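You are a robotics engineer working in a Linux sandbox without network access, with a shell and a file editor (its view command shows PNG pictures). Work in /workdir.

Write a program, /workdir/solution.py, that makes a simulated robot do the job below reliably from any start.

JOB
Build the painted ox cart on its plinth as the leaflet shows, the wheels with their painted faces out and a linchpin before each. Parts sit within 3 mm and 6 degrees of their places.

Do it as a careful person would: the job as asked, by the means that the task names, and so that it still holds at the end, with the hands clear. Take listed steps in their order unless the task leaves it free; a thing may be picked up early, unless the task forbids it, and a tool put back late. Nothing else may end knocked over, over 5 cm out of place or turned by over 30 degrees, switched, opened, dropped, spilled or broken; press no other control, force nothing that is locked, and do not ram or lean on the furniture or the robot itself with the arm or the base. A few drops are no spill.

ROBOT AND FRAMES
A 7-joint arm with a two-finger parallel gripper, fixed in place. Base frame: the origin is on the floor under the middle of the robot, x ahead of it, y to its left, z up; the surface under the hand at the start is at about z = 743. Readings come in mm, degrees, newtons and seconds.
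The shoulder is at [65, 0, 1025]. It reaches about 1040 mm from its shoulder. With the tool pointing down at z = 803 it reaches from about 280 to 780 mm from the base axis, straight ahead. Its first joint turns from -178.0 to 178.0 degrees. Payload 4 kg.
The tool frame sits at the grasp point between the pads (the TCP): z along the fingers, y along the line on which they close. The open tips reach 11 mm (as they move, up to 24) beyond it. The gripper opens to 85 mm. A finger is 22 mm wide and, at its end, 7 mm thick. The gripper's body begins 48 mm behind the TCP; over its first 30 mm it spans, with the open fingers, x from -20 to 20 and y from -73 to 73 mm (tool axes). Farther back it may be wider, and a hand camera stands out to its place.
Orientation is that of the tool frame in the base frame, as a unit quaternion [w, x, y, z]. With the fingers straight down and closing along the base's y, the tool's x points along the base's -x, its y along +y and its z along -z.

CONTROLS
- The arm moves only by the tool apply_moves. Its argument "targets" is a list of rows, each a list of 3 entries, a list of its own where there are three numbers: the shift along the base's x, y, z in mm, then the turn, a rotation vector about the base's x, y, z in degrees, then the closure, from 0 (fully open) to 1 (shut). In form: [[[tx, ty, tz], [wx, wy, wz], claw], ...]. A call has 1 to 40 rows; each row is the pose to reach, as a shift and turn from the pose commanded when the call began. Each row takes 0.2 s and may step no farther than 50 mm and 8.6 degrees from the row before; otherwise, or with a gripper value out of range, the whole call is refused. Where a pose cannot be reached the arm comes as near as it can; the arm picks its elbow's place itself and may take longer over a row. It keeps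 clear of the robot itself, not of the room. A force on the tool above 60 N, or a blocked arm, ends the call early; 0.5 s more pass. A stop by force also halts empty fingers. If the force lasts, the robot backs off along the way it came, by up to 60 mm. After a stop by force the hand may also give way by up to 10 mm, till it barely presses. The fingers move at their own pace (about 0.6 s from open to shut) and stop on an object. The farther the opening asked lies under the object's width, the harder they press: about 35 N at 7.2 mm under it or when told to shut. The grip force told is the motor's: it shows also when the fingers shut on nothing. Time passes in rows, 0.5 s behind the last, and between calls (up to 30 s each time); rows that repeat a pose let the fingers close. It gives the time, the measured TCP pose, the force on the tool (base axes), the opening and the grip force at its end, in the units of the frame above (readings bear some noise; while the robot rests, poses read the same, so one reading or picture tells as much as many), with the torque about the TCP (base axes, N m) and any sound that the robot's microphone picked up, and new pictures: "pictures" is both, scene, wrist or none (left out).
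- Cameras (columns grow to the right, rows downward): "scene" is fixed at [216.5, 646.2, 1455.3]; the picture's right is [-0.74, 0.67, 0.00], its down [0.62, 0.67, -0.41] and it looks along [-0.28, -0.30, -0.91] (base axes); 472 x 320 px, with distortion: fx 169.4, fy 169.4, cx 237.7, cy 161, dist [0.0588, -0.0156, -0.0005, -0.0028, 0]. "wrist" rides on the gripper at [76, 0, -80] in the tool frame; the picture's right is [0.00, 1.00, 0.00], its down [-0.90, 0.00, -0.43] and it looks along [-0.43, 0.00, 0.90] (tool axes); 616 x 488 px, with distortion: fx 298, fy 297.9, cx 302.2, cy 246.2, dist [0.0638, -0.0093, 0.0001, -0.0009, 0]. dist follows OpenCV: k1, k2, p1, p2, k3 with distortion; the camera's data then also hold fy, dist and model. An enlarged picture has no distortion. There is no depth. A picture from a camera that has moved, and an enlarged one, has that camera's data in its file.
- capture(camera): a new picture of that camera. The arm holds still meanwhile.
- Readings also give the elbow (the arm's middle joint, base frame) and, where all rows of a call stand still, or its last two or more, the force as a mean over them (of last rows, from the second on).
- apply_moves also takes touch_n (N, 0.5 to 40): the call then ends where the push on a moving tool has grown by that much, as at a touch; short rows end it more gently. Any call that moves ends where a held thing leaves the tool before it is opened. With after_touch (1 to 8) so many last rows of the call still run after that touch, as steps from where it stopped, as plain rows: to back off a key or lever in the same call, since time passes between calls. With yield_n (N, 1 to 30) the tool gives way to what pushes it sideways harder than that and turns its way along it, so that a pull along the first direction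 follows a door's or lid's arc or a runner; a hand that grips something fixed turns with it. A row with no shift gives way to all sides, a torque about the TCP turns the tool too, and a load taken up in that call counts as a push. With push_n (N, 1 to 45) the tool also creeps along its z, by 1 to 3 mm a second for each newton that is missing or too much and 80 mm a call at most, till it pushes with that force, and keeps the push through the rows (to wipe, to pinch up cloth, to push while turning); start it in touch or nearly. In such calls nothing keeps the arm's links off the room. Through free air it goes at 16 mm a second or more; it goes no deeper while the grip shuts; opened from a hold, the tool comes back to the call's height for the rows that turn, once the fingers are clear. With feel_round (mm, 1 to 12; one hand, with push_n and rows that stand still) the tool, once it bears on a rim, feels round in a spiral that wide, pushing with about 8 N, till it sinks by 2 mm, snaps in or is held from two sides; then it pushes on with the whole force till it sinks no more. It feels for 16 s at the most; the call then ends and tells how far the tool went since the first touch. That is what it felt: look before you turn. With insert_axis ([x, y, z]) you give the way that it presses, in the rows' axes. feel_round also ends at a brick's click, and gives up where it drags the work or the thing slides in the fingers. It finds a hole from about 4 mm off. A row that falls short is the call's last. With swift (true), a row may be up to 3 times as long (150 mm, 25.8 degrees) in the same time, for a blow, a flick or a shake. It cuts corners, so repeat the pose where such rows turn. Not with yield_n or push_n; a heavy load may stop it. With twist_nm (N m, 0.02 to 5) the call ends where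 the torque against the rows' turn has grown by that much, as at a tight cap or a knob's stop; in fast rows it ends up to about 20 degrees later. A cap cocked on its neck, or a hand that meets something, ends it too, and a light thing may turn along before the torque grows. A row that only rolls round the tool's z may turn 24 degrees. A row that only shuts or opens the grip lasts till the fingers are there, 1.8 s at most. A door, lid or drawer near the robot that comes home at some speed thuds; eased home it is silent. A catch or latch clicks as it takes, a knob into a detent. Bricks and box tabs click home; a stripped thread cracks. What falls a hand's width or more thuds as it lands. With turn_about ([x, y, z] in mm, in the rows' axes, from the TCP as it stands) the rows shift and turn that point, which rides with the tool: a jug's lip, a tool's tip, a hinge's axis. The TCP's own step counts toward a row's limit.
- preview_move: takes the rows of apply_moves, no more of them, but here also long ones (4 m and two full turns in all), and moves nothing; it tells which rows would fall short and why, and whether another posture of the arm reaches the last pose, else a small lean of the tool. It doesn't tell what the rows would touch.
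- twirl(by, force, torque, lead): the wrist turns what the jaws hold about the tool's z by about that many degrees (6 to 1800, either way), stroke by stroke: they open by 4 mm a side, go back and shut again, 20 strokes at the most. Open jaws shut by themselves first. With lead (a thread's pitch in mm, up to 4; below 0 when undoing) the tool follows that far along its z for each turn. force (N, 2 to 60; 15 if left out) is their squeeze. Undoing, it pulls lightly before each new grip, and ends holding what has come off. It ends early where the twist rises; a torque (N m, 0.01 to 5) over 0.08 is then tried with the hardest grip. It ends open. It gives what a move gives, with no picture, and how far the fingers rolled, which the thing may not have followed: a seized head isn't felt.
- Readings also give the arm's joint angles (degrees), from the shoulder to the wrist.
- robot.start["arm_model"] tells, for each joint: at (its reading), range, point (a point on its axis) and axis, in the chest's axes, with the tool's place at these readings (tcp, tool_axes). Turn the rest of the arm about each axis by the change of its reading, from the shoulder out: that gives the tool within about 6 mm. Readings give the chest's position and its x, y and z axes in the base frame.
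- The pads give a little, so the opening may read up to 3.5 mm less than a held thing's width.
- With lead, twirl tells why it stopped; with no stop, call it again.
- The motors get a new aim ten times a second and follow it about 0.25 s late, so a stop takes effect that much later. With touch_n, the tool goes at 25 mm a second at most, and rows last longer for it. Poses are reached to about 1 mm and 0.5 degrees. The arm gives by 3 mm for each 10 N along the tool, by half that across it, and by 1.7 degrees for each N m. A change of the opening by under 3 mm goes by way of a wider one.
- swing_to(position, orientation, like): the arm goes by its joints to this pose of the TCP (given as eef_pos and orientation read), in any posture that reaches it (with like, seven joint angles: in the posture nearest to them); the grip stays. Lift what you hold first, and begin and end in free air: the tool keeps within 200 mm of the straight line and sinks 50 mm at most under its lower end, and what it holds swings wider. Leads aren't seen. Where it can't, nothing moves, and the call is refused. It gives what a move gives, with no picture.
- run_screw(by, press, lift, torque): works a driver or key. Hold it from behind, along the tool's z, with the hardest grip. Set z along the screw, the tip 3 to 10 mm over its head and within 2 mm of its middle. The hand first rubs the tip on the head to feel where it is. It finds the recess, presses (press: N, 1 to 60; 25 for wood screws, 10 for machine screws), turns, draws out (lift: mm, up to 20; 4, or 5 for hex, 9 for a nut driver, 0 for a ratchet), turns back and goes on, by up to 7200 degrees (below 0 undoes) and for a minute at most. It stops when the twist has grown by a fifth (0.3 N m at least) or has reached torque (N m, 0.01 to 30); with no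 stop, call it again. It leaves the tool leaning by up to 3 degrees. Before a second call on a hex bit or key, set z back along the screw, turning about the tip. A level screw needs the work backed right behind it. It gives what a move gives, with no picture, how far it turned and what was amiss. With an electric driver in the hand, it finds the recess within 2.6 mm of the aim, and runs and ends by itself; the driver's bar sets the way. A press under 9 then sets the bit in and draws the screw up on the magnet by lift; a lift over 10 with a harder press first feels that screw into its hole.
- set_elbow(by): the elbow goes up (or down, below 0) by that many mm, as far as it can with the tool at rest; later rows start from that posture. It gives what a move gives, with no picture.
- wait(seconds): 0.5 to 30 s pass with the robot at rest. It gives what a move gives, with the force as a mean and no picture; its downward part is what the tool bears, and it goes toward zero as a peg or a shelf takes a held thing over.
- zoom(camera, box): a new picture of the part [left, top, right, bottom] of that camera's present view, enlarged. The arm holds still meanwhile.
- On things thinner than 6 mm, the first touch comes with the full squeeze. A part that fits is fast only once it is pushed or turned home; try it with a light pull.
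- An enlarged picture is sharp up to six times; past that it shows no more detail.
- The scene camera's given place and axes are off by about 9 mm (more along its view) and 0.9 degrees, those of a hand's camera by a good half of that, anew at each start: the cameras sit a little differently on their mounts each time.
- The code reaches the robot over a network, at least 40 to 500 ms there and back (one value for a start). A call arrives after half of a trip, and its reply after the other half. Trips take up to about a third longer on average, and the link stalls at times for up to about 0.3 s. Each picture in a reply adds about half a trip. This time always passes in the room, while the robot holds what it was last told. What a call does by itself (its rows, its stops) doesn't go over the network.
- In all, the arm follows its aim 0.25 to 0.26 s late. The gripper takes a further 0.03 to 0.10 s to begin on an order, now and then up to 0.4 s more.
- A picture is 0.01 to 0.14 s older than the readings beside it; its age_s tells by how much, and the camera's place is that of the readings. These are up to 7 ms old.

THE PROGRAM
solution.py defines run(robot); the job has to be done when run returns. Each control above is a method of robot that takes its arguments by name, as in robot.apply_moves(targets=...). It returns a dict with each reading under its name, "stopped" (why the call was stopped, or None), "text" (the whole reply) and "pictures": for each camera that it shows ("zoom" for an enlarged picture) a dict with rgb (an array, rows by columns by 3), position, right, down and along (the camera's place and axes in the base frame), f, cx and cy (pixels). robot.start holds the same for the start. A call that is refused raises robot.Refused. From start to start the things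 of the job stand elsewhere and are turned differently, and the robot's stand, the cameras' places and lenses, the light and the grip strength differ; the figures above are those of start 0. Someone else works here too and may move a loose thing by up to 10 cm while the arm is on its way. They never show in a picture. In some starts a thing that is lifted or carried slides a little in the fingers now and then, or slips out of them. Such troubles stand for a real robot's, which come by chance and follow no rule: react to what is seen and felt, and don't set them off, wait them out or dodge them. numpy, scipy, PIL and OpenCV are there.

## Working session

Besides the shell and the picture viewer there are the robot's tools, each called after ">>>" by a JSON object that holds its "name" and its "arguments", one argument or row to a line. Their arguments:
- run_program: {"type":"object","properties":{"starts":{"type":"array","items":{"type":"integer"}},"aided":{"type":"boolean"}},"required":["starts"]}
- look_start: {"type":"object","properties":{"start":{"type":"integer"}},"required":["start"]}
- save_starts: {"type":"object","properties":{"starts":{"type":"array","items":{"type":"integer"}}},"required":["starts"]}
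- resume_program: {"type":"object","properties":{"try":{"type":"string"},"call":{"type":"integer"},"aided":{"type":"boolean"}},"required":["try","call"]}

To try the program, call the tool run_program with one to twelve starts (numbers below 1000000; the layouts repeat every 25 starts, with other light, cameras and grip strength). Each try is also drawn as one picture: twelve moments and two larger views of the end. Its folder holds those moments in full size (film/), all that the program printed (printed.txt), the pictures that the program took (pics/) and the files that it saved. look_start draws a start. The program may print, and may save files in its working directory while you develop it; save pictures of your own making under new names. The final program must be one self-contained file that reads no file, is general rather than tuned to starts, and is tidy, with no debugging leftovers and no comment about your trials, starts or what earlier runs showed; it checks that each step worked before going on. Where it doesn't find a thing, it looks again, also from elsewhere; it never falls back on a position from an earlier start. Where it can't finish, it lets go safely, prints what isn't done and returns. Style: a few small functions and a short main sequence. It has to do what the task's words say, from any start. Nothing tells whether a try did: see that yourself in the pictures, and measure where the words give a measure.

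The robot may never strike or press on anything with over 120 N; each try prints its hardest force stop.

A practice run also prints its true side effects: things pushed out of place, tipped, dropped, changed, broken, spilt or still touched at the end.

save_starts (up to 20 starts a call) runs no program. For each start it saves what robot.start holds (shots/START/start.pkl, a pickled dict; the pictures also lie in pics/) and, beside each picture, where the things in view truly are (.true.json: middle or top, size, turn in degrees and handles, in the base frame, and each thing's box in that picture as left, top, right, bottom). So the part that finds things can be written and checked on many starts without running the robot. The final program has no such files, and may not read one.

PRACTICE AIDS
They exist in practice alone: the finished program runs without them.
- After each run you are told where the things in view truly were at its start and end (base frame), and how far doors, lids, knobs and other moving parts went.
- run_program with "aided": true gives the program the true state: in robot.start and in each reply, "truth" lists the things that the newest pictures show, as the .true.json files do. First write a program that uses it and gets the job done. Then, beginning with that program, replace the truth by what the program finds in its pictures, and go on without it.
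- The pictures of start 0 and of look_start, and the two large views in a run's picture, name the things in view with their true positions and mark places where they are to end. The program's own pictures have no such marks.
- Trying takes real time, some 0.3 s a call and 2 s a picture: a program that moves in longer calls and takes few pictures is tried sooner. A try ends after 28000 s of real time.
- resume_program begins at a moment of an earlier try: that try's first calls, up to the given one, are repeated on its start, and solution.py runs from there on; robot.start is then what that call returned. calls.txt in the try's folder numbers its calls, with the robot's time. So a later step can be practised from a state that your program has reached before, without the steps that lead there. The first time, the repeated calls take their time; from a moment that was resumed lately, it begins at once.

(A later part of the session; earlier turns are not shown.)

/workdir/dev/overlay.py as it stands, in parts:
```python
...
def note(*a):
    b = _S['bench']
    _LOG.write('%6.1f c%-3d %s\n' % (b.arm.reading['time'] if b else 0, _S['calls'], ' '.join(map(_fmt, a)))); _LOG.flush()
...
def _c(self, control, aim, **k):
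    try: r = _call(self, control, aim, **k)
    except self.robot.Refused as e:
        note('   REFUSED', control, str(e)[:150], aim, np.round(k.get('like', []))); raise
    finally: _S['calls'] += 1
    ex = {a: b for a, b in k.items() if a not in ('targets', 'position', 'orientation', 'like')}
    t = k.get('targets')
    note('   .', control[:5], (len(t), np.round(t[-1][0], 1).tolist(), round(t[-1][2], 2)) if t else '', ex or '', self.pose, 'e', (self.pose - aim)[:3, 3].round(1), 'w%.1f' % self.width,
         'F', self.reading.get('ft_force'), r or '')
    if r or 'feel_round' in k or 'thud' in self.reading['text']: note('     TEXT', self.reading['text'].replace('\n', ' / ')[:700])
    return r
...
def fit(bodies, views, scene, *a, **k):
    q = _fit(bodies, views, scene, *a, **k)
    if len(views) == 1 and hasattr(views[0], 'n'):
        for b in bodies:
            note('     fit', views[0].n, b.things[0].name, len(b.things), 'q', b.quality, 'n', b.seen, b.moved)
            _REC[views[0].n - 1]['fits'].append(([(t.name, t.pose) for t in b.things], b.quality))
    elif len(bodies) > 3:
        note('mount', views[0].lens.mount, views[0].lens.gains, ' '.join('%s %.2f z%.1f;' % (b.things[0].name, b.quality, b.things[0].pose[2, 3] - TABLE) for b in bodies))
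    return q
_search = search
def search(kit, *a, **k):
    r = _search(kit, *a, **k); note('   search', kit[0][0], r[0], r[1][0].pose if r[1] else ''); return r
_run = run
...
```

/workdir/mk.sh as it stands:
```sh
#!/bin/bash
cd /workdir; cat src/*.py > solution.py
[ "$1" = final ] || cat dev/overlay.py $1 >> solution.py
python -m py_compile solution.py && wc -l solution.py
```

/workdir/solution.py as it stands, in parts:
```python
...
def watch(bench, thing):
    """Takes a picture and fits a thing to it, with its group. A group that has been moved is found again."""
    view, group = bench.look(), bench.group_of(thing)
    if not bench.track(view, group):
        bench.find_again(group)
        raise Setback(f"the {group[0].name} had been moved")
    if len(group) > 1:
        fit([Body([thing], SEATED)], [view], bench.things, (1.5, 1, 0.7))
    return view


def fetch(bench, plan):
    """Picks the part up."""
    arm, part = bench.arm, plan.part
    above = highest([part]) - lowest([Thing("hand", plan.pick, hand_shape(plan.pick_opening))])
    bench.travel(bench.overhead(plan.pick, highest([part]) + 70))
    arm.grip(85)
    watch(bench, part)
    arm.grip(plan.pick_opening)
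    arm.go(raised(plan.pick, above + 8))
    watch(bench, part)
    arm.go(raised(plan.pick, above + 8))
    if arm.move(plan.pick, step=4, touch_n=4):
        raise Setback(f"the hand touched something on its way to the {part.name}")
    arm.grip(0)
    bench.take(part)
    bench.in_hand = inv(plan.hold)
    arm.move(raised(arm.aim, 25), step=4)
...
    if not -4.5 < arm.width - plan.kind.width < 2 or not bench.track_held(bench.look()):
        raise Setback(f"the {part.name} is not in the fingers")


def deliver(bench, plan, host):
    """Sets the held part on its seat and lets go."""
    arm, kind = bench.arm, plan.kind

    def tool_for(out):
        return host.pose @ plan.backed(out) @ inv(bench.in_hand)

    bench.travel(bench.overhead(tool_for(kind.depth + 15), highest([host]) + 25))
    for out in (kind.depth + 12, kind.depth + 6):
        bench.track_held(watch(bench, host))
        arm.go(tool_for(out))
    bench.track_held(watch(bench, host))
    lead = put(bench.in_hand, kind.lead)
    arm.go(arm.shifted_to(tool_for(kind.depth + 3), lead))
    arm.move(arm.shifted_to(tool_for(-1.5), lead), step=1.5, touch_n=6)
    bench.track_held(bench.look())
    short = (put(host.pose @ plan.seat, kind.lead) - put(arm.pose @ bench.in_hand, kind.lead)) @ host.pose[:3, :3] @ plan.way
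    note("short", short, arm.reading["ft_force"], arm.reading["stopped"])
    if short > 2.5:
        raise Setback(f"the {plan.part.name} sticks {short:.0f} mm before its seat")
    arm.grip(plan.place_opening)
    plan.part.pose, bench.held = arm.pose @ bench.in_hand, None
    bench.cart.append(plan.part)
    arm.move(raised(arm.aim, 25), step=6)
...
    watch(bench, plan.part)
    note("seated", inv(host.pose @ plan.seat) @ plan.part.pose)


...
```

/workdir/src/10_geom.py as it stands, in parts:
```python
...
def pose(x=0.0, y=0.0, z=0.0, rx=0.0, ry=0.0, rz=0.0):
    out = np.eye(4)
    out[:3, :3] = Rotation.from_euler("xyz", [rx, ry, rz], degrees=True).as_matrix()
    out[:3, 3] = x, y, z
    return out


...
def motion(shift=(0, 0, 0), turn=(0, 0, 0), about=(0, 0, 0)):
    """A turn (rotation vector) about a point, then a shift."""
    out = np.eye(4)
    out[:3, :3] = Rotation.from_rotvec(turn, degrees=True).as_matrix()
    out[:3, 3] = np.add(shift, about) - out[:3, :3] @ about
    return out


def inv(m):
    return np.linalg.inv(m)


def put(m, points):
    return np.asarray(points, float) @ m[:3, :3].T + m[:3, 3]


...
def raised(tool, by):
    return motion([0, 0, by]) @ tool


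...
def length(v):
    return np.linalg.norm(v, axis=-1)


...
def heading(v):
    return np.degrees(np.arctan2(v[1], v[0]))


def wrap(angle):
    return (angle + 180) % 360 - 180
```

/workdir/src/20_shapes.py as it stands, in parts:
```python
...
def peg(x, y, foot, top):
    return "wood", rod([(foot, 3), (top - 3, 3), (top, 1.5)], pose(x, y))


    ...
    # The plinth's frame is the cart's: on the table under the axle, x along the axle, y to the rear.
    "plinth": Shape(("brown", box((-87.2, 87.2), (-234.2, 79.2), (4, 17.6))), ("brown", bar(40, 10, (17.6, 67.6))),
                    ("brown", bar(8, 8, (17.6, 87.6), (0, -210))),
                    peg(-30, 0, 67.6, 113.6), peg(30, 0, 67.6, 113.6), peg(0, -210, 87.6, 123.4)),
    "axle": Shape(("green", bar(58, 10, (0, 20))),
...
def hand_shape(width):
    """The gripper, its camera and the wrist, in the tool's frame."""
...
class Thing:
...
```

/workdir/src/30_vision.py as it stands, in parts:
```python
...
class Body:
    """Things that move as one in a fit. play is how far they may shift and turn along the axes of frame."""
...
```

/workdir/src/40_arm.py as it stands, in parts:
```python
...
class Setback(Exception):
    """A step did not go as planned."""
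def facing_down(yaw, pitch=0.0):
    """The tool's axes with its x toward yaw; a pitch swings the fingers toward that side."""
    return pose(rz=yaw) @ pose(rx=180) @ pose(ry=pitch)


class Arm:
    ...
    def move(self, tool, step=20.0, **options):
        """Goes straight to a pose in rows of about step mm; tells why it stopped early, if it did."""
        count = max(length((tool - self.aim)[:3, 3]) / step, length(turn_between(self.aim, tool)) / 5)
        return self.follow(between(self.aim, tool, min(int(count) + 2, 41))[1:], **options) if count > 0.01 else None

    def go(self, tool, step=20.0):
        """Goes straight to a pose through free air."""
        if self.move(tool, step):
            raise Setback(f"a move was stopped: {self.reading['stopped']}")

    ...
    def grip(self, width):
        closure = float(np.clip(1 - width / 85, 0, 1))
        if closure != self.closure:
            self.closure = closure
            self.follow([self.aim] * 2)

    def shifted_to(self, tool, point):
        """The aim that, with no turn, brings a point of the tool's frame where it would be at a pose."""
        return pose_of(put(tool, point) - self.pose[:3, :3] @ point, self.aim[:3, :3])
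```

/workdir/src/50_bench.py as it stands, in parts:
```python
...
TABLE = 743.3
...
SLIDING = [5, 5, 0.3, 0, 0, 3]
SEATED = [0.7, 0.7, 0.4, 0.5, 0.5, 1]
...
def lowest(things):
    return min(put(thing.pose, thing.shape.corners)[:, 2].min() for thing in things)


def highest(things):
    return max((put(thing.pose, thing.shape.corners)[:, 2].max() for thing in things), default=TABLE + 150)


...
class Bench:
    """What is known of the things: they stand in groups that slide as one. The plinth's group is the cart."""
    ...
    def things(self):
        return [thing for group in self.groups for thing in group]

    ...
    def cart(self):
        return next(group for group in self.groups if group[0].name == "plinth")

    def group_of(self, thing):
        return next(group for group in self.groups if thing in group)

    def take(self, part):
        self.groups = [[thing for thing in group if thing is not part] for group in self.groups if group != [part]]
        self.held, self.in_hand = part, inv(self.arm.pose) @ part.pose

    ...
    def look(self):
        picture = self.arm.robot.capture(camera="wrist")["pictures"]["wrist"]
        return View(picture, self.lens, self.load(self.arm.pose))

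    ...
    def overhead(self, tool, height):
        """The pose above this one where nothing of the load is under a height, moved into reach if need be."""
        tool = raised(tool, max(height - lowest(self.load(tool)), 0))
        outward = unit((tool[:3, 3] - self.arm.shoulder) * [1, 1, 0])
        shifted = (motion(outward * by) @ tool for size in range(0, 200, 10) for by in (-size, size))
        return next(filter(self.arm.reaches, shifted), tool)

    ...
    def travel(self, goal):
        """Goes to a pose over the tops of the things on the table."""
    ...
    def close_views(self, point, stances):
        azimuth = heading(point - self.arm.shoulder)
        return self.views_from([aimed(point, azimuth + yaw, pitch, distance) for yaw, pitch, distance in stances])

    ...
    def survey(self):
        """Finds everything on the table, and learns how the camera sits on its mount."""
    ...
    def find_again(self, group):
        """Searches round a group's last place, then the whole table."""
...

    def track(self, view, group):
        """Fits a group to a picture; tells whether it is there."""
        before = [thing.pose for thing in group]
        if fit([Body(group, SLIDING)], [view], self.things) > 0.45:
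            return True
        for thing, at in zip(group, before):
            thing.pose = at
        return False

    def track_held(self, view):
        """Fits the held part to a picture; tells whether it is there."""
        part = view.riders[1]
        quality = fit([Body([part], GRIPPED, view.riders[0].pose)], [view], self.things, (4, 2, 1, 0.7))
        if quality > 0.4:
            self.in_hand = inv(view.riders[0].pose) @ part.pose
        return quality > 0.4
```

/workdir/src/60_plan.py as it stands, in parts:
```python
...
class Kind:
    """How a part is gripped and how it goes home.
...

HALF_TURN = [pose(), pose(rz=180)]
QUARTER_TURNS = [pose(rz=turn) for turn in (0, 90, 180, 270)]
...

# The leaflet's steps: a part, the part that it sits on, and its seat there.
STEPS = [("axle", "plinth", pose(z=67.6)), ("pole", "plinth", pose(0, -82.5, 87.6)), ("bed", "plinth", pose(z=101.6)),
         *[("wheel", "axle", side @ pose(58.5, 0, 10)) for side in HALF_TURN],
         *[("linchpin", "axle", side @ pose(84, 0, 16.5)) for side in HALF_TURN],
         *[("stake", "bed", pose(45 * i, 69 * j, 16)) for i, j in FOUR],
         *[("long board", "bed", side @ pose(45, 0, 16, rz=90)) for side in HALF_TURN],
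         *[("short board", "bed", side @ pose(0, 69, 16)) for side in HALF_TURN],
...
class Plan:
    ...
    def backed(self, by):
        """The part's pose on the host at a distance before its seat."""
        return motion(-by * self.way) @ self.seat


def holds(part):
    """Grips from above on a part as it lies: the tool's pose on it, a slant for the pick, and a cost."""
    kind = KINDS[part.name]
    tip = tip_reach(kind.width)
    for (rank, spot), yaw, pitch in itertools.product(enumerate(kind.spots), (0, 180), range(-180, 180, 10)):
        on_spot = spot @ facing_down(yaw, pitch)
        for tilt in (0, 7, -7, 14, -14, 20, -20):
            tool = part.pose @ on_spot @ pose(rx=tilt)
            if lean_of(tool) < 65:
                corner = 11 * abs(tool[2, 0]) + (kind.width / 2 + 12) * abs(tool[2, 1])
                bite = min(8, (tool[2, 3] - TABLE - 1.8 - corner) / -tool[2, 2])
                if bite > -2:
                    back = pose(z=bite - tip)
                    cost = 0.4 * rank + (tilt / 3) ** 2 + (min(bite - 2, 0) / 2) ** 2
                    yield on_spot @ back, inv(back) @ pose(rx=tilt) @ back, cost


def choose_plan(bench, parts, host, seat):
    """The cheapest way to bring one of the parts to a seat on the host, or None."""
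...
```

View /workdir/tmp/a.png

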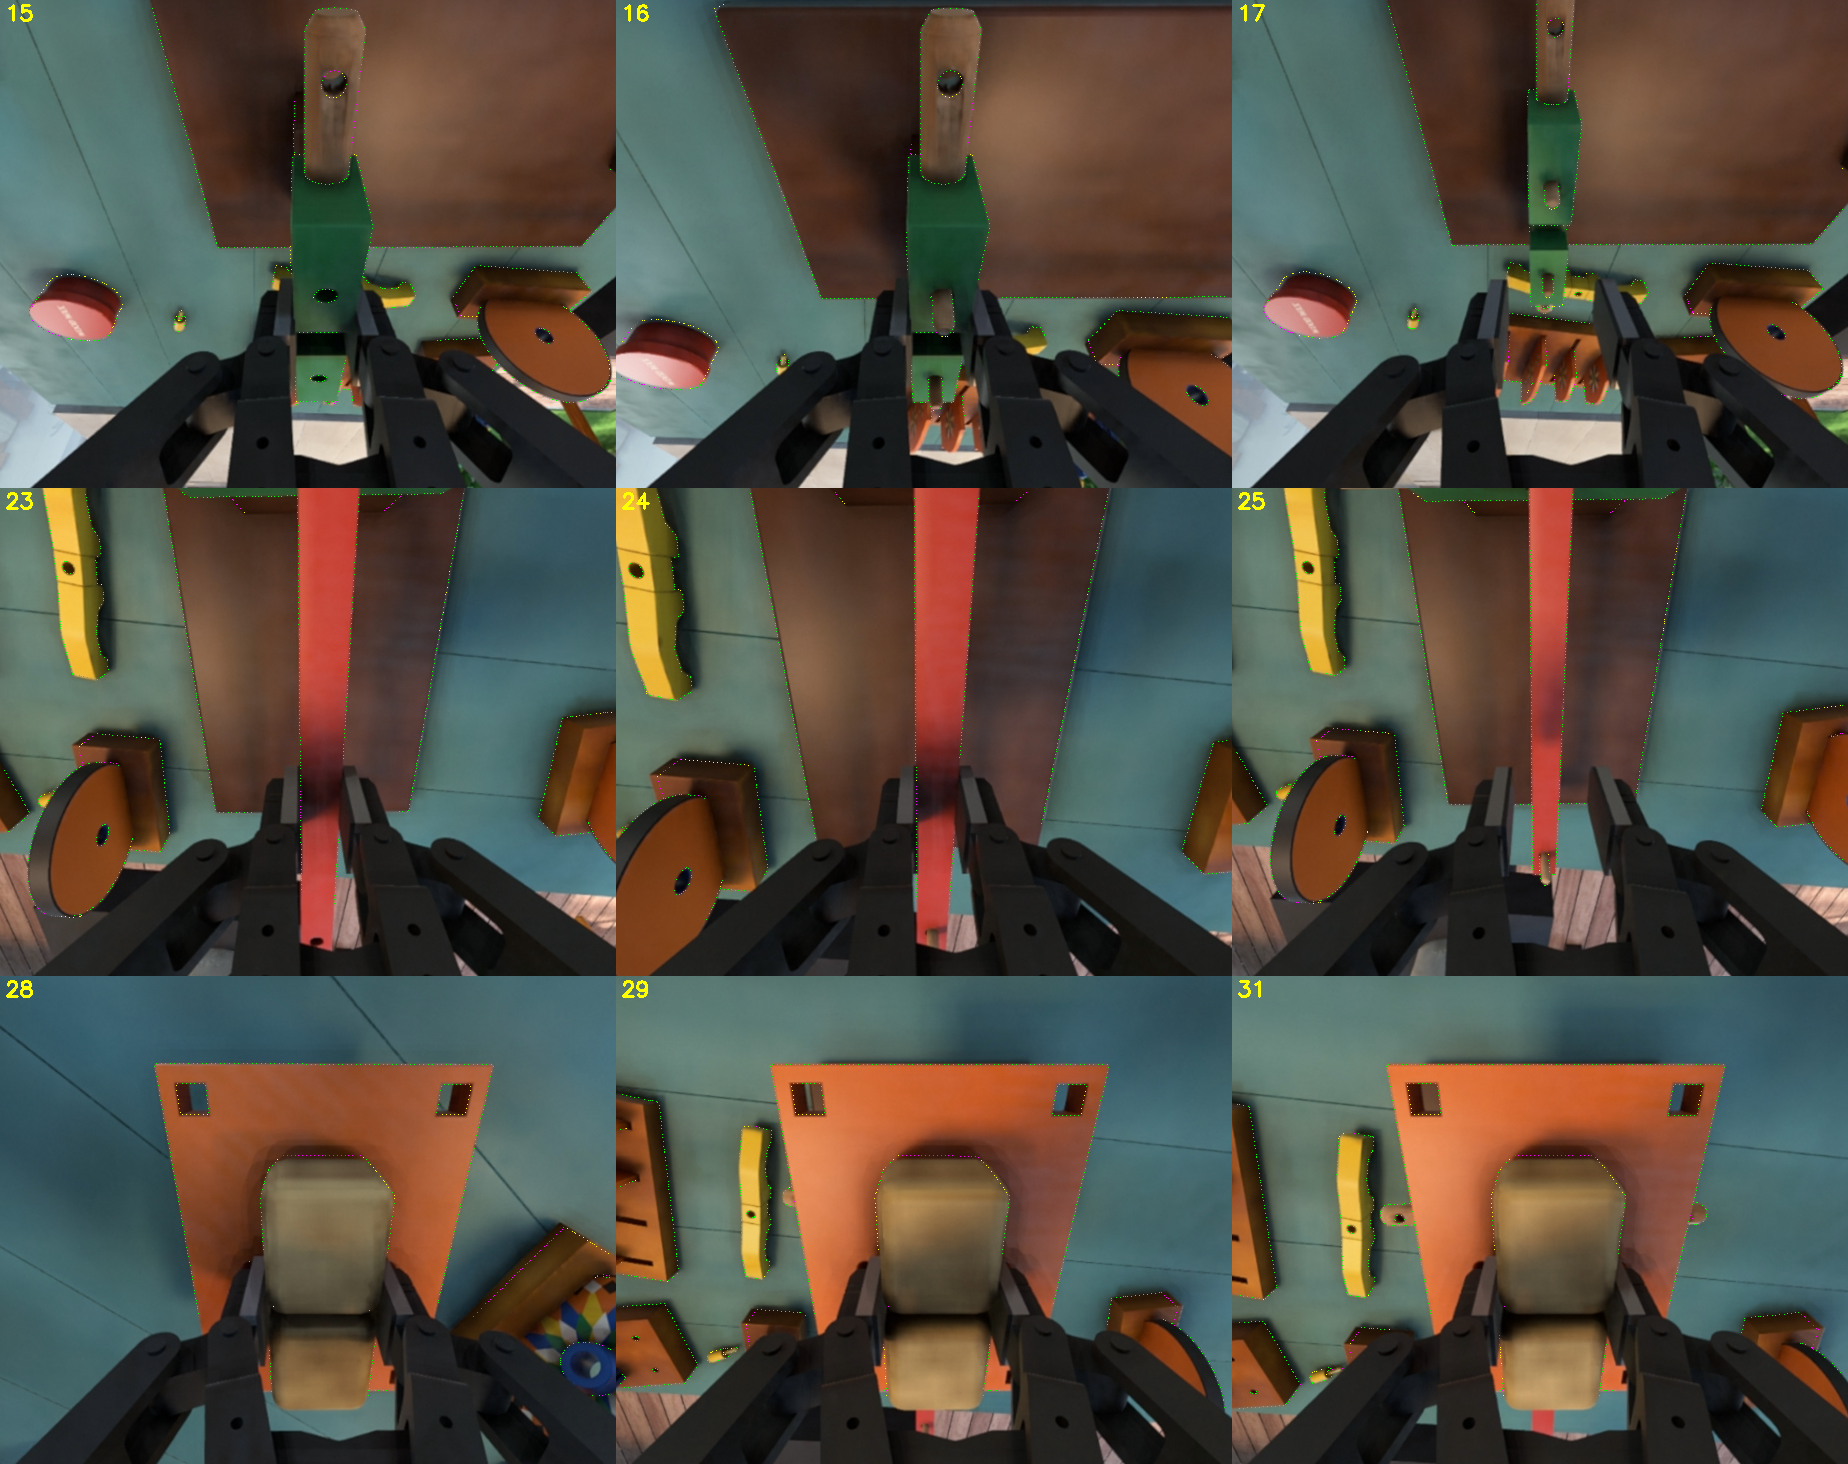

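```bash
cd /workdir; python - <<'E'
p='/workdir/src/60_plan.py'; s=open(p).read()
a=s.index('HALF_TURN = '); b=s.index('# The leaflet')
s=s[:a]+'''def either_way(spots):
    return [spot @ turn for spot in spots for turn in HALF_TURN]


HALF_TURN = [pose(), pose(rz=180)]
QUARTER_TURNS = [pose(rz=turn) for turn in (0, 90, 180, 270)]
KINDS = {
    "axle": Kind(20, either_way(pose(x, 0, 14) for x in (0, 25, -25)), HALF_TURN, 46),
    "pole": Kind(16, [pose(0, y, 7, rz=side) for y, side in ((55, 90), (48, 90), (-45, -90), (-60, -90), (20, 90), (-20, -90))],
                 [pose(), pose(z=14, ry=180)], 40, lead=(0, 82.5, 7)),
    "bed": Kind(40, either_way(pose(0, y, 29, rz=90) for y in (0, 25, -25)), HALF_TURN, 12),
    "wheel": Kind(12, either_way([pose(6, 0, 51, rz=90)]), [pose(rx=roll) for roll in (0, 15, -15, 30, -30)], 38,
                  way=(-1, 0, 0)),
    "linchpin": Kind(12, either_way(pose(z=z) for z in (9.5, 7, 4)), [pose(rz=turn) for turn in range(0, 360, 15)], 18,
                     lead=(0, 0, -16)),
    "stake": Kind(18, [pose(z=43) @ turn for turn in QUARTER_TURNS], QUARTER_TURNS, 14, lead=(0, 0, -14)),
    "long board": Kind(5, either_way(pose(x, 0, 51 - abs(x) / 5) for x in (0, 20, -20)), HALF_TURN, 60),
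    "short board": Kind(5, either_way(pose(x, 0, 51) for x in (0, 10, -10)), HALF_TURN, 60),
    "yoke": Kind(16, either_way([pose(z=17)]), HALF_TURN, 22),
}

'''+s[b:]
s=s.replace('("pole", "plinth", pose(0, -82.5, 87.6))','("pole", "axle", pose(0, -82.5, 20))')
s=s.replace('''    for (rank, spot), yaw, pitch in itertools.product(enumerate(kind.spots), (0, 180), range(-180, 180, 10)):
        on_spot = spot @ facing_down(yaw, pitch)''','''    for (rank, spot), pitch in itertools.product(enumerate(kind.spots), range(-180, 180, 10)):
        on_spot = spot @ facing_down(0, pitch)''').replace('0.4 * rank +','0.5 * (rank // 2) +')
open(p,'w').write(s)

p='/workdir/src/50_bench.py'; s=open(p).read()
a=s.index('    def track(self'); b=s.index('    def track_held')
s=s[:a]+'''    def track(self, group, views):
        """Fits a group to the pictures; tells whether the last of them has it there, or shows too little of it."""
        trial = Body([Thing(thing.name, thing.pose) for thing in group], SLIDING)
        fit([trial], views[-1:], [thing for thing in self.things if thing not in group] + trial.things)
        if trial.quality < 0.45:
            return trial.seen < 20
        change = trial.things[0].pose @ inv(group[0].pose)
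        if length(trial.moved[:2]) > 2.5:
            del views[:-1]
        for thing in group:
            thing.pose = change @ thing.pose
        fit([Body(group, SLIDING)], views, self.things, (2, 1))
        return True

'''+s[b:]
open(p,'w').write(s)
E
cat > src/70_build.py <<'E'
# ---------------------------------------------------------------- building

SIDESTEPS = [(0, 0), (0, 0)] + [(size * np.cos(turn), size * np.sin(turn)) for size in (0.7, 1.4)
                                for turn in np.radians([0, 180, 90, 270, 45, 225, 135, 315])]


def watch(bench, thing, views):
    """Adds a picture to the views and fits a thing, with its group. A group that has been moved is found again."""
    views.append(bench.look())
    group = bench.group_of(thing)
    if not bench.track(group, views):
        bench.find_again(group)
        raise Setback(f"the {group[0].name} had been moved")
    if thing is not group[0]:
        fit([Body([thing], SEATED)], views[-2:], bench.things, (1.5, 1, 0.7))
    if bench.held and not bench.track_held(views[-1]):
        raise Setback(f"the {bench.held.name} is not where it was in the fingers")


def fetch(bench, plan):
    """Picks the part up."""
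    arm, part, views = bench.arm, plan.part, []
    above = highest([part]) + 8 - lowest([Thing("hand", plan.pick, hand_shape(plan.pick_opening))])
    bench.travel(bench.overhead(plan.pick, highest([part]) + 70))
    arm.grip(85)
    watch(bench, part, views)
    arm.grip(plan.pick_opening)
    arm.go(raised(plan.pick, above))
    watch(bench, part, views)
    arm.go(raised(plan.pick, above - 4))
    if arm.move(plan.pick, step=3, touch_n=4):
        raise Setback(f"the hand touched something on its way to the {part.name}")
    arm.grip(0)
    bench.take(part)
    bench.in_hand = inv(plan.hold)
    arm.go(raised(arm.aim, 25), step=4)
    arm.go(bench.overhead(arm.aim, TABLE + 50))
    if not -4.5 < arm.width - plan.kind.width < 2 or not bench.track_held(bench.look()):
        raise Setback(f"the {part.name} is not in the fingers")


def seat_pose(bench, plan, host, out=0.0):
    """The part's pose on its seat, or a distance before it. The pole is turned in its notch toward the front peg."""
    frame = host.pose
    if plan.part.name == "pole":
        ahead = put(bench.cart[0].pose, [0, -210, 0]) - frame[:3, 3]
        frame = frame @ pose(rz=wrap(heading(ahead) - heading(-frame[:3, 1]) + 90) % 180 - 90)
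    return frame @ plan.backed(out)


def gap_to_seat(bench, plan, host):
    miss = put(seat_pose(bench, plan, host), plan.kind.lead) - put(bench.arm.pose @ bench.in_hand, plan.kind.lead)
    return miss @ host.pose[:3, :3] @ plan.way


def insert(bench, plan, host, views):
    """Feeds the held part home. Where it catches, it is drawn back a little and tried again a small step aside."""
    arm, way = bench.arm, host.pose[:3, :3] @ plan.way
    across = np.linalg.svd(way[None])[2][1:]
    out = plan.kind.depth + 3
    for sidestep in SIDESTEPS:
        start, end = (arm.shifted_to(motion(sidestep @ across) @ seat_pose(bench, plan, host, by) @ inv(bench.in_hand),
                                     put(bench.in_hand, plan.kind.lead)) for by in (out, -1.2))
        arm.go(start)
        arm.move(end, step=1.5, touch_n=6 if way[2] < -0.5 else 4)
        watch(bench, host, views := [])
        gap = gap_to_seat(bench, plan, host)
        note("gap", gap, sidestep, inv(seat_pose(bench, plan, host)) @ arm.pose @ bench.in_hand)
        if gap < 1.5:
            return
        out = gap + 3
        arm.go(motion(-2 * way) @ arm.aim)
    raise Setback(f"the {plan.part.name} does not go home")


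def deliver(bench, plan, host):
    """Sets the held part on its seat and lets go."""
    arm, kind, views = bench.arm, plan.kind, []

    def tool_for(out):
        return seat_pose(bench, plan, host, out) @ inv(bench.in_hand)

    near = tool_for(kind.depth + 15)
    aside = near[:3, 1] * np.sign(near[:3, 1] @ (arm.shoulder - near[:3, 3])) * 70
    bench.travel(bench.overhead(motion(aside) @ near, highest(bench.cart) + 25))
    watch(bench, host, views)
    arm.go(bench.overhead(tool_for(kind.depth + 12), highest(bench.cart) + 15))
    arm.go(tool_for(kind.depth + 12))
    watch(bench, host, views)
    arm.go(tool_for(kind.depth + 5))
    watch(bench, host, views)
    insert(bench, plan, host, views)
    arm.grip(plan.place_opening)
    plan.part.pose, bench.held = arm.pose @ bench.in_hand, None
    bench.cart.append(plan.part)
    arm.go(raised(arm.aim, 25), step=6)
    arm.go(bench.overhead(arm.aim, highest([plan.part]) + 30))
    watch(bench, plan.part, [])
    note("seated", inv(seat_pose(bench, plan, host)) @ plan.part.pose)


def run(robot):
    bench = Bench(robot)
    bench.survey()
    for name, host_name, seat in STEPS:
        host = next(thing for thing in bench.cart if thing.name == host_name)
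        for attempt in range(3):
            try:
                if not bench.held:
                    plan = choose_plan(bench, [t for t in bench.things if t.name == name and t not in bench.cart], host, seat)
                    note("plan", name, plan.cost, plan.pick, plan.pick_opening, plan.place_opening)
                    fetch(bench, plan)
                deliver(bench, plan, host)
                break
            except Setback as setback:
                note("setback", setback)
                if "been moved" not in str(setback):
                    return
E
python - <<'E'
p='/workdir/dev/overlay.py'; s=open(p).read()
s=s.replace("if len(views) == 1 and hasattr(views[0], 'n'):","if len(bodies) < 3 and hasattr(views[-1], 'n') and not _S.get('search'):").replace("'     fit', views[0].n,","'     fit', [v.n for v in views],").replace("_REC[views[0].n - 1]","_REC[views[-1].n - 1]")
s=s.replace("r = _search(kit, *a, **k);","_S['search'] = 1; r = _search(kit, *a, **k); _S['search'] = 0;")
s=s.replace("if r or 'feel_round' in k or 'thud' in self.reading['text']:","if (r and 'as much as was asked' not in r) or 'feel_round' in k or 'sound' in self.reading['text'] or 'thud' in self.reading['text']:").replace("self.reading.get('ft_force'), r or '')","self.reading.get('ft_force'), (r or '')[:75])")
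open(p,'w').write(s)
E
cat > lg.sh <<'E'
#!/bin/bash
# brief log of a run folder
d=$(ls -d /workdir/runs/$1* | head -1); grep -v "search\| \. \|look\|  fit" $d/log.txt | cut -c1-${2:-200}
E
chmod +x lg.sh; ./mk.sh
```

```text
1163 solution.py
```

>>> {"name": "run_program", "arguments": {
  "starts": [15],
  "aided": true
}}

```text
start 15: the program ran to its end; ended at 209 s after 96 calls; force stops 0; side effects: none; picture: runs/017_start15/film.png
truly, at the start (base frame, mm): cart plinth middle [508.0, -76.0, 805.0], turned -84.0 degrees; cart axle middle [715.0, -422.0, 760.0], turned 73.0 degrees; cart pole middle [427.0, -210.0, 750.0], turned -92.0 degrees; cart bed middle [465.0, -496.0, 768.0], turned -47.0 degrees; cart wheel middle [350.0, 78.0, 804.0], turned 90.0 degrees; cart wheel middle [413.0, -336.0, 804.0], turned 103.0 degrees; linchpin middle [339.0, 140.0, 749.0], turned -152.0 degrees; linchpin middle [711.0, 168.0, 749.0], turned 167.0 degrees; grooved stake middle [309.0, 301.0, 796.0], turned -79.0 degrees; grooved stake middle [357.0, 311.0, 796.0], turned -79.0 degrees; grooved stake middle [319.0, 254.0, 796.0], turned -79.0 degrees; grooved stake middle [366.0, 264.0, 796.0], turned -79.0 degrees; long cart board middle [562.0, 239.0, 778.0], turned -97.0 degrees; short cart board middle [475.0, 249.0, 778.0], turned -97.0 degrees; long cart board middle [606.0, 234.0, 778.0], turned -97.0 degrees; short cart board middle [518.0, 244.0, 778.0], turned -97.0 degrees
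truly, at the end (base frame, mm): cart plinth middle [508.0, -76.0, 805.0], turned -84.0 degrees; cart axle middle [585.0, -68.0, 827.0], turned -84.0 degrees; cart pole middle [504.0, -77.0, 837.0], turned -84.0 degrees; cart bed middle [583.0, -284.0, 768.0], turned 16.0 degrees; cart wheel middle [350.0, 78.0, 804.0], turned 90.0 degrees; cart wheel middle [413.0, -336.0, 804.0], turned 103.0 degrees; linchpin middle [339.0, 140.0, 749.0], turned -152.0 degrees; linchpin middle [711.0, 168.0, 749.0], turned 167.0 degrees; grooved stake middle [309.0, 301.0, 796.0], turned -79.0 degrees; grooved stake middle [357.0, 311.0, 796.0], turned -79.0 degrees; grooved stake middle [319.0, 254.0, 796.0], turned -79.0 degrees; grooved stake middle [366.0, 264.0, 796.0], turned -79.0 degrees; long cart board middle [562.0, 239.0, 778.0], turned -97.0 degrees; short cart board middle [475.0, 249.0, 778.0], turned -97.0 degrees; long cart board middle [606.0, 234.0, 778.0], turned -97.0 degrees; short cart board middle [518.0, 244.0, 778.0], turned -97.0 degrees
```

```bash
cd /workdir; d=$(ls runs | tail -1); ./lg.sh $d 160; tail -12 runs/$d/log.txt | cut -c1-300
```

```text
  56.8 c21  mount [-7.4 2.4 -7.9 | -0.2 0.2 0.2] [1.04 1.02 1.01] plinth 0.85 z0.5; axle 0.95 z-0.3; pole 0.94 z0.4; bed 0.92 z-0.1; yoke 0.87 z0.8; board rack 
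  56.8 c21  mount [-7.4 2.4 -7.9 | -0.2 0.2 0.2] [1.04 1.02 1.01] plinth 0.85 z0.5; axle 0.95 z-0.2; pole 0.94 z0.4; bed 0.92 z-0.1; yoke 0.87 z0.9; board rack 
  56.8 c21  plan axle 7.58 [714.7 -416.2 773.9 | 173.0 20.0 72.6] 36 36
 107.6 c35     REFUSED swing_to it found no way there; nothing moved [628.0 -245.0 954.1 | 179.7 0.6 -1.0] [-24.  47.  -1.  51.   1.  82.  22.]
 135.3 c48  gap -1.05 (0, 0) [0.1 -0.1 -1.1 | -0.2 0.2 -0.2]
 139.7 c52  seated [0.2 -0.2 -1.0 | -0.2 0.1 -0.0]
 139.7 c52  plan pole 0.00 [482.4 -212.7 769.3 | 180.0 0.0 -1.7] 32 32
 176.4 c76  gap 0.05 (0, 0) [0.7 0.5 -1.6 | 1.1 -0.1 0.4]
 181.2 c80  seated [0.5 0.4 -1.6 | 1.2 -0.1 0.3]
 181.2 c80  plan bed 0.00 [465.0 -497.6 786.7 | -180.0 0.0 -137.1] 56 56
 209.1 c96       TEXT time: 209.1 / eef_pos: [600.9, -158.8, 937.5] / orientation: [0.001, 0.935, -0.355, 0.001] / ft_force: [1.7, 4.3, 1.0] / ft_torque: [-0.4,
 209.1 c96  setback a swing was stopped: the held thing left the tool; the commanded pose is now the measured one
 209.1 c96  cpu 40.97
 195.9 c89     . apply (1, [-0.0, 0.3, -4.1], 0.34)  [464.6 -497.7 817.4 | -180.0 0.1 -137.5] e [ 0.2 -0.7  0.7] w56.4 F [-0.4, -0.9, -0.1] 
 198.8 c90     . apply (11, [0.0, 0.0, -30.2], 0.34) {'touch_n': 4} [463.7 -496.6 786.5 | 179.9 0.1 -137.5] e [-0.7  0.4 -0. ] w56.4 F [-0.4, 0.5, 0.6] 
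 200.1 c91     . apply (2, [0.0, 0.0, 0.0], 1.0)  [464.1 -496.5 787.4 | 179.9 0.0 -137.5] e [-0.3  0.5  0.9] w39.9 F [-0.7, 1.1, 0.6] 
 202.2 c92     . apply (7, [0.0, 0.0, 25.0], 1.0)  [465.2 -496.7 811.7 | -180.0 0.0 -137.5] e [0.8 0.3 0.2] w39.9 F [0.9, -0.1, -2.1] 
 203.3 c93     . apply (2, [0.0, 0.0, 25.2], 1.0)  [464.4 -497.1 836.3 | 179.9 0.1 -137.5] e [ 0.  -0.1 -0.4] w39.9 F [-0.1, -0.2, -2.3] 
 203.3 c94    look 28
 203.3 c94       fit [28] bed 1 q 0.89 n 360 [-0.41 -0.26  1.03  0.35 -0.01 -0.29]
 205.3 c95     . apply (5, [0.0, 0.0, 95.7], 1.0)  [462.8 -496.2 933.3 | 179.9 0.0 -137.5] e [-1.6  0.8  0.9] w39.9 F [0.7, 0.0, -1.3] 
 209.1 c96     . swing   [600.9 -158.8 937.5 | 179.9 -0.1 -41.6] e [  22.  -160.     0.5] w0.3 F [1.7, 4.3, 1.0] the held thing left the tool; the commanded pose is now the measured one
 209.1 c96       TEXT time: 209.1 / eef_pos: [600.9, -158.8, 937.5] / orientation: [0.001, 0.935, -0.355, 0.001] / ft_force: [1.7, 4.3, 1.0] / ft_torque: [-0.4, 0.13, 0.02] / gripper_width: 0.3 / grasp_force: 31.0 / joint angles: [-16.7, 39.3, -0.5, 69.8, 0.4, 70.8, -25.3] / elbow: [315.3, -81.4, 13
 209.1 c96  setback a swing was stopped: the held thing left the tool; the commanded pose is now the measured one
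 209.1 c96  cpu 40.97
```

```bash
cd /workdir; python - <<'E'
p='/workdir/src/20_shapes.py'; s=open(p).read()
s=s.replace('(4, 17.6)','(4, 17.2)').replace('(17.6, 67.6)','(17.2, 67)').replace('(17.6, 87.6)','(17.2, 87)').replace('67.6, 113.6','67, 113').replace('87.6, 123.4','87, 123')
open(p,'w').write(s)
p='/workdir/src/60_plan.py'; s=open(p).read()
s=s.replace('z=67.6','z=66.8').replace('z=101.6','z=100.8').replace('95.6','94.8')
open(p,'w').write(s)
E
cat > dev/skip.py <<'E'
def _run(robot):
    bench = Bench(robot)
    bench.survey()
    for name, host_name, seat in STEPS:
        host = next((thing for thing in bench.cart if thing.name == host_name), None)
        if not host: continue
        for attempt in range(3):
            try:
                if not bench.held:
                    parts = [t for t in bench.things if t.name == name and t not in bench.cart]
                    plan = choose_plan(bench, parts, host, seat)
                    if not plan:
                        note("NOPLAN", name); break
                    note("plan", name, plan.cost, plan.pick, plan.pick_opening, plan.place_opening)
                    fetch(bench, plan)
                deliver(bench, plan, host)
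                break
            except Setback as setback:
                note("setback", setback)
                if bench.held and bench.arm.width < 1.2:
                    note("DROPPED", name); bench.held = None; bench.arm.grip(85)
                    bench.close_views(bench.arm.pose[:3, 3] * [1, 1, 0] + [0, 0, TABLE], [(0, 15, 380)])
                    if name in ('axle','bed'): return
                    break
                if "been moved" not in str(setback):
                    return
E
./mk.sh dev/skip.py
```

```text
1189 solution.py
```

>>> {"name": "run_program", "arguments": {
  "starts": [2,3,5,7]
}}

```text
start 2: the program ran to its end; ended at 113 s after 40 calls; force stops 0; side effects: none; picture: runs/018_start2/film.png
truly, at the start (base frame, mm): cart plinth middle [455.0, -60.0, 805.0], turned -88.0 degrees; cart axle middle [490.0, -371.0, 760.0], turned -95.0 degrees; cart pole middle [522.0, -226.0, 750.0], turned -94.0 degrees; cart bed middle [601.0, -421.0, 768.0], turned -170.0 degrees; cart wheel middle [339.0, 110.0, 804.0], turned 78.0 degrees; cart wheel middle [380.0, -336.0, 804.0], turned 107.0 degrees; linchpin middle [442.0, 60.0, 749.0], turned -81.0 degrees; linchpin middle [667.0, 20.0, 749.0], turned -1.0 degrees; grooved stake middle [348.0, 312.0, 796.0], turned -71.0 degrees; grooved stake middle [393.0, 328.0, 796.0], turned -71.0 degrees; grooved stake middle [363.0, 266.0, 796.0], turned -71.0 degrees; grooved stake middle [409.0, 282.0, 796.0], turned -71.0 degrees; long cart board middle [599.0, 283.0, 778.0], turned -92.0 degrees; short cart board middle [511.0, 285.0, 778.0], turned -92.0 degrees; long cart board middle [643.0, 282.0, 778.0], turned -92.0 degrees; short cart board middle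 [555.0, 284.0, 778.0], turned -92.0 degrees
truly, at the end (base frame, mm): cart plinth middle [455.0, -60.0, 805.0], turned -88.0 degrees; cart axle middle [467.0, -354.0, 753.0], turned -87.0 degrees; cart pole middle [522.0, -226.0, 750.0], turned -94.0 degrees; cart bed middle [601.0, -421.0, 768.0], turned -170.0 degrees; cart wheel middle [339.0, 110.0, 804.0], turned 78.0 degrees; cart wheel middle [379.0, -336.0, 804.0], turned 180.0 degrees; grooved stake middle [348.0, 312.0, 796.0], turned -71.0 degrees; grooved stake middle [393.0, 328.0, 796.0], turned -71.0 degrees; grooved stake middle [363.0, 266.0, 796.0], turned -71.0 degrees; grooved stake middle [409.0, 282.0, 796.0], turned -71.0 degrees; long cart board middle [599.0, 283.0, 778.0], turned -92.0 degrees; short cart board middle [511.0, 285.0, 778.0], turned -92.0 degrees; long cart board middle [643.0, 282.0, 778.0], turned -92.0 degrees; short cart board middle [555.0, 284.0, 778.0], turned -92.0 degrees; ox yoke middle [616.0, 69.0, 755.0], turned -177.0 degrees; wheel rest middle [379.0, -333.0, 755.0], turned -73.0 degrees

start 3: the program ran to its end; ended at 392 s after 250 calls; force stops 0; side effects: ox pin1 is still touched; picture: runs/018_start3/film.png
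truly, at the start (base frame, mm): cart plinth middle [495.0, 404.0, 805.0], turned -42.0 degrees; cart axle middle [699.0, 311.0, 760.0], turned -110.0 degrees; cart pole middle [569.0, 295.0, 750.0], turned -45.0 degrees; cart bed middle [768.0, 99.0, 768.0], turned 155.0 degrees; cart wheel middle [280.0, 477.0, 804.0], turned 151.0 degrees; cart wheel middle [575.0, 156.0, 804.0], turned 136.0 degrees; linchpin middle [25.0, 559.0, 749.0], turned -9.0 degrees; linchpin middle [397.0, 540.0, 749.0], turned -157.0 degrees; grooved stake middle [113.0, 580.0, 796.0], turned -40.0 degrees; grooved stake middle [144.0, 616.0, 796.0], turned -40.0 degrees; grooved stake middle [150.0, 549.0, 796.0], turned -40.0 degrees; grooved stake middle [181.0, 585.0, 796.0], turned -40.0 degrees; long cart board middle [290.0, 710.0, 778.0], turned -47.0 degrees; short cart board middle [225.0, 650.0, 778.0], turned -47.0 degrees; long cart board middle [322.0, 740.0, 778.0], turned -47.0 degrees; short cart board middle [257.0, 680.0, 778.0], turned -47.0 degrees
truly, at the end (base frame, mm): cart plinth middle [495.0, 404.0, 805.0], turned -42.0 degrees; cart pole middle [491.0, 400.0, 837.0], turned -42.0 degrees; cart bed middle [547.0, 462.0, 869.0], turned 139.0 degrees; cart wheel middle [496.0, 506.0, 819.0], turned -129.0 degrees; linchpin middle [25.0, 559.0, 749.0], turned -9.0 degrees; linchpin middle [398.0, 540.0, 799.0], turned -158.0 degrees; grooved stake middle [113.0, 580.0, 796.0], turned -40.0 degrees; grooved stake middle [144.0, 616.0, 796.0], turned -40.0 degrees; grooved stake middle [150.0, 549.0, 796.0], turned -40.0 degrees; grooved stake middle [181.0, 585.0, 796.0], turned -40.0 degrees; long cart board middle [290.0, 710.0, 778.0], turned -47.0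 degrees; short cart board middle [225.0, 650.0, 778.0], turned -47.0 degrees; long cart board middle [322.0, 740.0, 778.0], turned -47.0 degrees; short cart board middle [257.0, 680.0, 778.0], turned -47.0 degrees; ox yoke middle [463.0, 736.0, 755.0], turned -67.0 degrees; wheel rest middle [282.0, 476.0, 755.0], turned -29.0 degrees

start 5: the program ran to its end; ended at 1053 s after 493 calls; force stops 1, the hardest at 69 N; side effects: ox stake3 is still touched; picture: runs/018_start5/film.png
truly, at the start (base frame, mm): cart plinth middle [546.0, 332.0, 805.0], turned 136.0 degrees; cart axle middle [719.0, 187.0, 760.0], turned 30.0 degrees; cart pole middle [584.0, 186.0, 750.0], turned -47.0 degrees; cart bed middle [787.0, -13.0, 768.0], turned -109.0 degrees; cart wheel middle [299.0, 314.0, 804.0], turned 126.0 degrees; cart wheel middle [576.0, 46.0, 804.0], turned 110.0 degrees; linchpin middle [209.0, 403.0, 749.0], turned -19.0 degrees; linchpin middle [466.0, 491.0, 749.0], turned -123.0 degrees; grooved stake middle [151.0, 563.0, 796.0], turned -43.0 degrees; grooved stake middle [183.0, 598.0, 796.0], turned -43.0 degrees; grooved stake middle [186.0, 531.0, 796.0], turned -43.0 degrees; grooved stake middle [219.0, 566.0, 796.0], turned -43.0 degrees; long cart board middle [368.0, 659.0, 778.0], turned -56.0 degrees; short cart board middle [295.0, 609.0, 778.0], turned -56.0 degrees; long cart board middle [404.0, 684.0, 778.0], turned -56.0 degrees; short cart board middle [331.0, 634.0, 778.0], turned -56.0 degrees
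truly, at the end (base frame, mm): cart plinth middle [546.0, 332.0, 805.0], turned 136.0 degrees; cart axle middle [493.0, 277.0, 827.0], turned 136.0 degrees; cart pole middle [551.0, 336.0, 845.0], turned 136.0 degrees; cart bed middle [470.0, 269.0, 890.0], turned -58.0 degrees; cart wheel middle [444.0, 324.0, 819.0], turned -133.0 degrees; cart wheel middle [542.0, 230.0, 819.0], turned 46.0 degrees; linchpin middle [432.0, 334.0, 827.0], turned 57.0 degrees; linchpin middle [466.0, 491.0, 749.0], turned -123.0 degrees; grooved stake middle [151.0, 563.0, 796.0], turned -43.0 degrees; grooved stake middle [183.0, 598.0, 796.0], turned -43.0 degrees; grooved stake middle [186.0, 530.0, 796.0], turned -43.0 degrees; grooved stake middle [408.0, 261.0, 881.0], turned 136.0 degrees; long cart board middle [368.0, 659.0, 778.0], turned -56.0 degrees; short cart board middle [295.0, 609.0, 778.0], turned -56.0 degrees; long cart board middle [404.0, 684.0, 778.0], turned -56.0 degrees; short cart board middle [331.0, 634.0, 778.0], turned -56.0 degrees
The plinth is not where it was; looking for it.
The plinth is not where it was; looking for it.
The plinth is not where it was; looking for it.
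The plinth is not where it was; looking for it.
The plinth is not where it was; looking for it.
The plinth is not where it was; looking for it.
The plinth is not where it was; looking for it.
The plinth is not where it was; looking for it.
The plinth is not where it was; looking for it.
The plinth is not where it was; looking for it.
The plinth is not where it was; looking for it.
The plinth is not where it was; looking for it.
The plinth is not where it was; looking for it.
The plinth is not where it was; looking for it.
The plinth is not where it was; looking for it.
The plinth is not where it was; looking for it.
The plinth is not where it was; looking for it.
The plinth is not where it was; looking for it.
The plinth is not where it was; looking for it.
The plinth is not where it was; looking for it.
The plinth is not where it was; looking for it.
The plinth is not where it was; looking for it.
The plinth is not where it was; looking for it.
The plinth is not where it was; looking for it.

start 7: the program ran to its end; ended at 423 s after 245 calls; force stops 0; side effects: ox wheel0 is still touched; picture: runs/018_start7/film.png
truly, at the start (base frame, mm): cart plinth middle [453.0, 227.0, 805.0], turned -43.0 degrees; cart axle middle [649.0, 53.0, 760.0], turned 123.0 degrees; cart pole middle [562.0, 155.0, 750.0], turned -44.0 degrees; cart bed middle [814.0, 69.0, 768.0], turned -126.0 degrees; cart wheel middle [267.0, 291.0, 804.0], turned 142.0 degrees; cart wheel middle [556.0, -2.0, 804.0], turned 145.0 degrees; linchpin middle [180.0, 307.0, 749.0], turned 58.0 degrees; linchpin middle [346.0, 378.0, 749.0], turned 3.0 degrees; grooved stake middle [80.0, 424.0, 796.0], turned -36.0 degrees; grooved stake middle [108.0, 463.0, 796.0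], turned -36.0 degrees; grooved stake middle [118.0, 396.0, 796.0], turned -36.0 degrees; grooved stake middle [147.0, 435.0, 796.0], turned -36.0 degrees; long cart board middle [319.0, 574.0, 778.0], turned -55.0 degrees; short cart board middle [247.0, 523.0, 778.0], turned -55.0 degrees; long cart board middle [355.0, 600.0, 778.0], turned -55.0 degrees; short cart board middle [283.0, 549.0, 778.0], turned -55.0 degrees
truly, at the end (base frame, mm): cart plinth middle [453.0, 227.0, 805.0], turned -43.0 degrees; cart axle middle [506.0, 283.0, 827.0], turned 138.0 degrees; cart pole middle [450.0, 223.0, 837.0], turned -43.0 degrees; cart bed middle [506.0, 283.0, 869.0], turned 138.0 degrees; cart wheel middle [439.0, 344.0, 819.0], turned 54.0 degrees; cart wheel middle [556.0, 238.0, 819.0], turned 42.0 degrees; linchpin middle [180.0, 307.0, 749.0], turned 58.0 degrees; linchpin middle [346.0, 378.0, 749.0], turned 3.0 degrees; grooved stake middle [80.0, 424.0, 796.0], turned -36.0 degrees; grooved stake middle [108.0, 463.0, 796.0], turned -36.0 degrees; grooved stake middle [118.0, 396.0, 796.0], turned -36.0 degrees; grooved stake middle [147.0, 435.0, 796.0], turned -36.0 degrees; long cart board middle [319.0, 574.0, 778.0], turned -55.0 degrees; short cart board middle [247.0, 523.0, 778.0], turned -55.0 degrees; long cart board middle [355.0, 600.0, 778.0], turned -55.0 degrees; short cart board middle [283.0, 549.0, 778.0], turned -55.0 degrees
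The axle is not where it was; looking for it.
```

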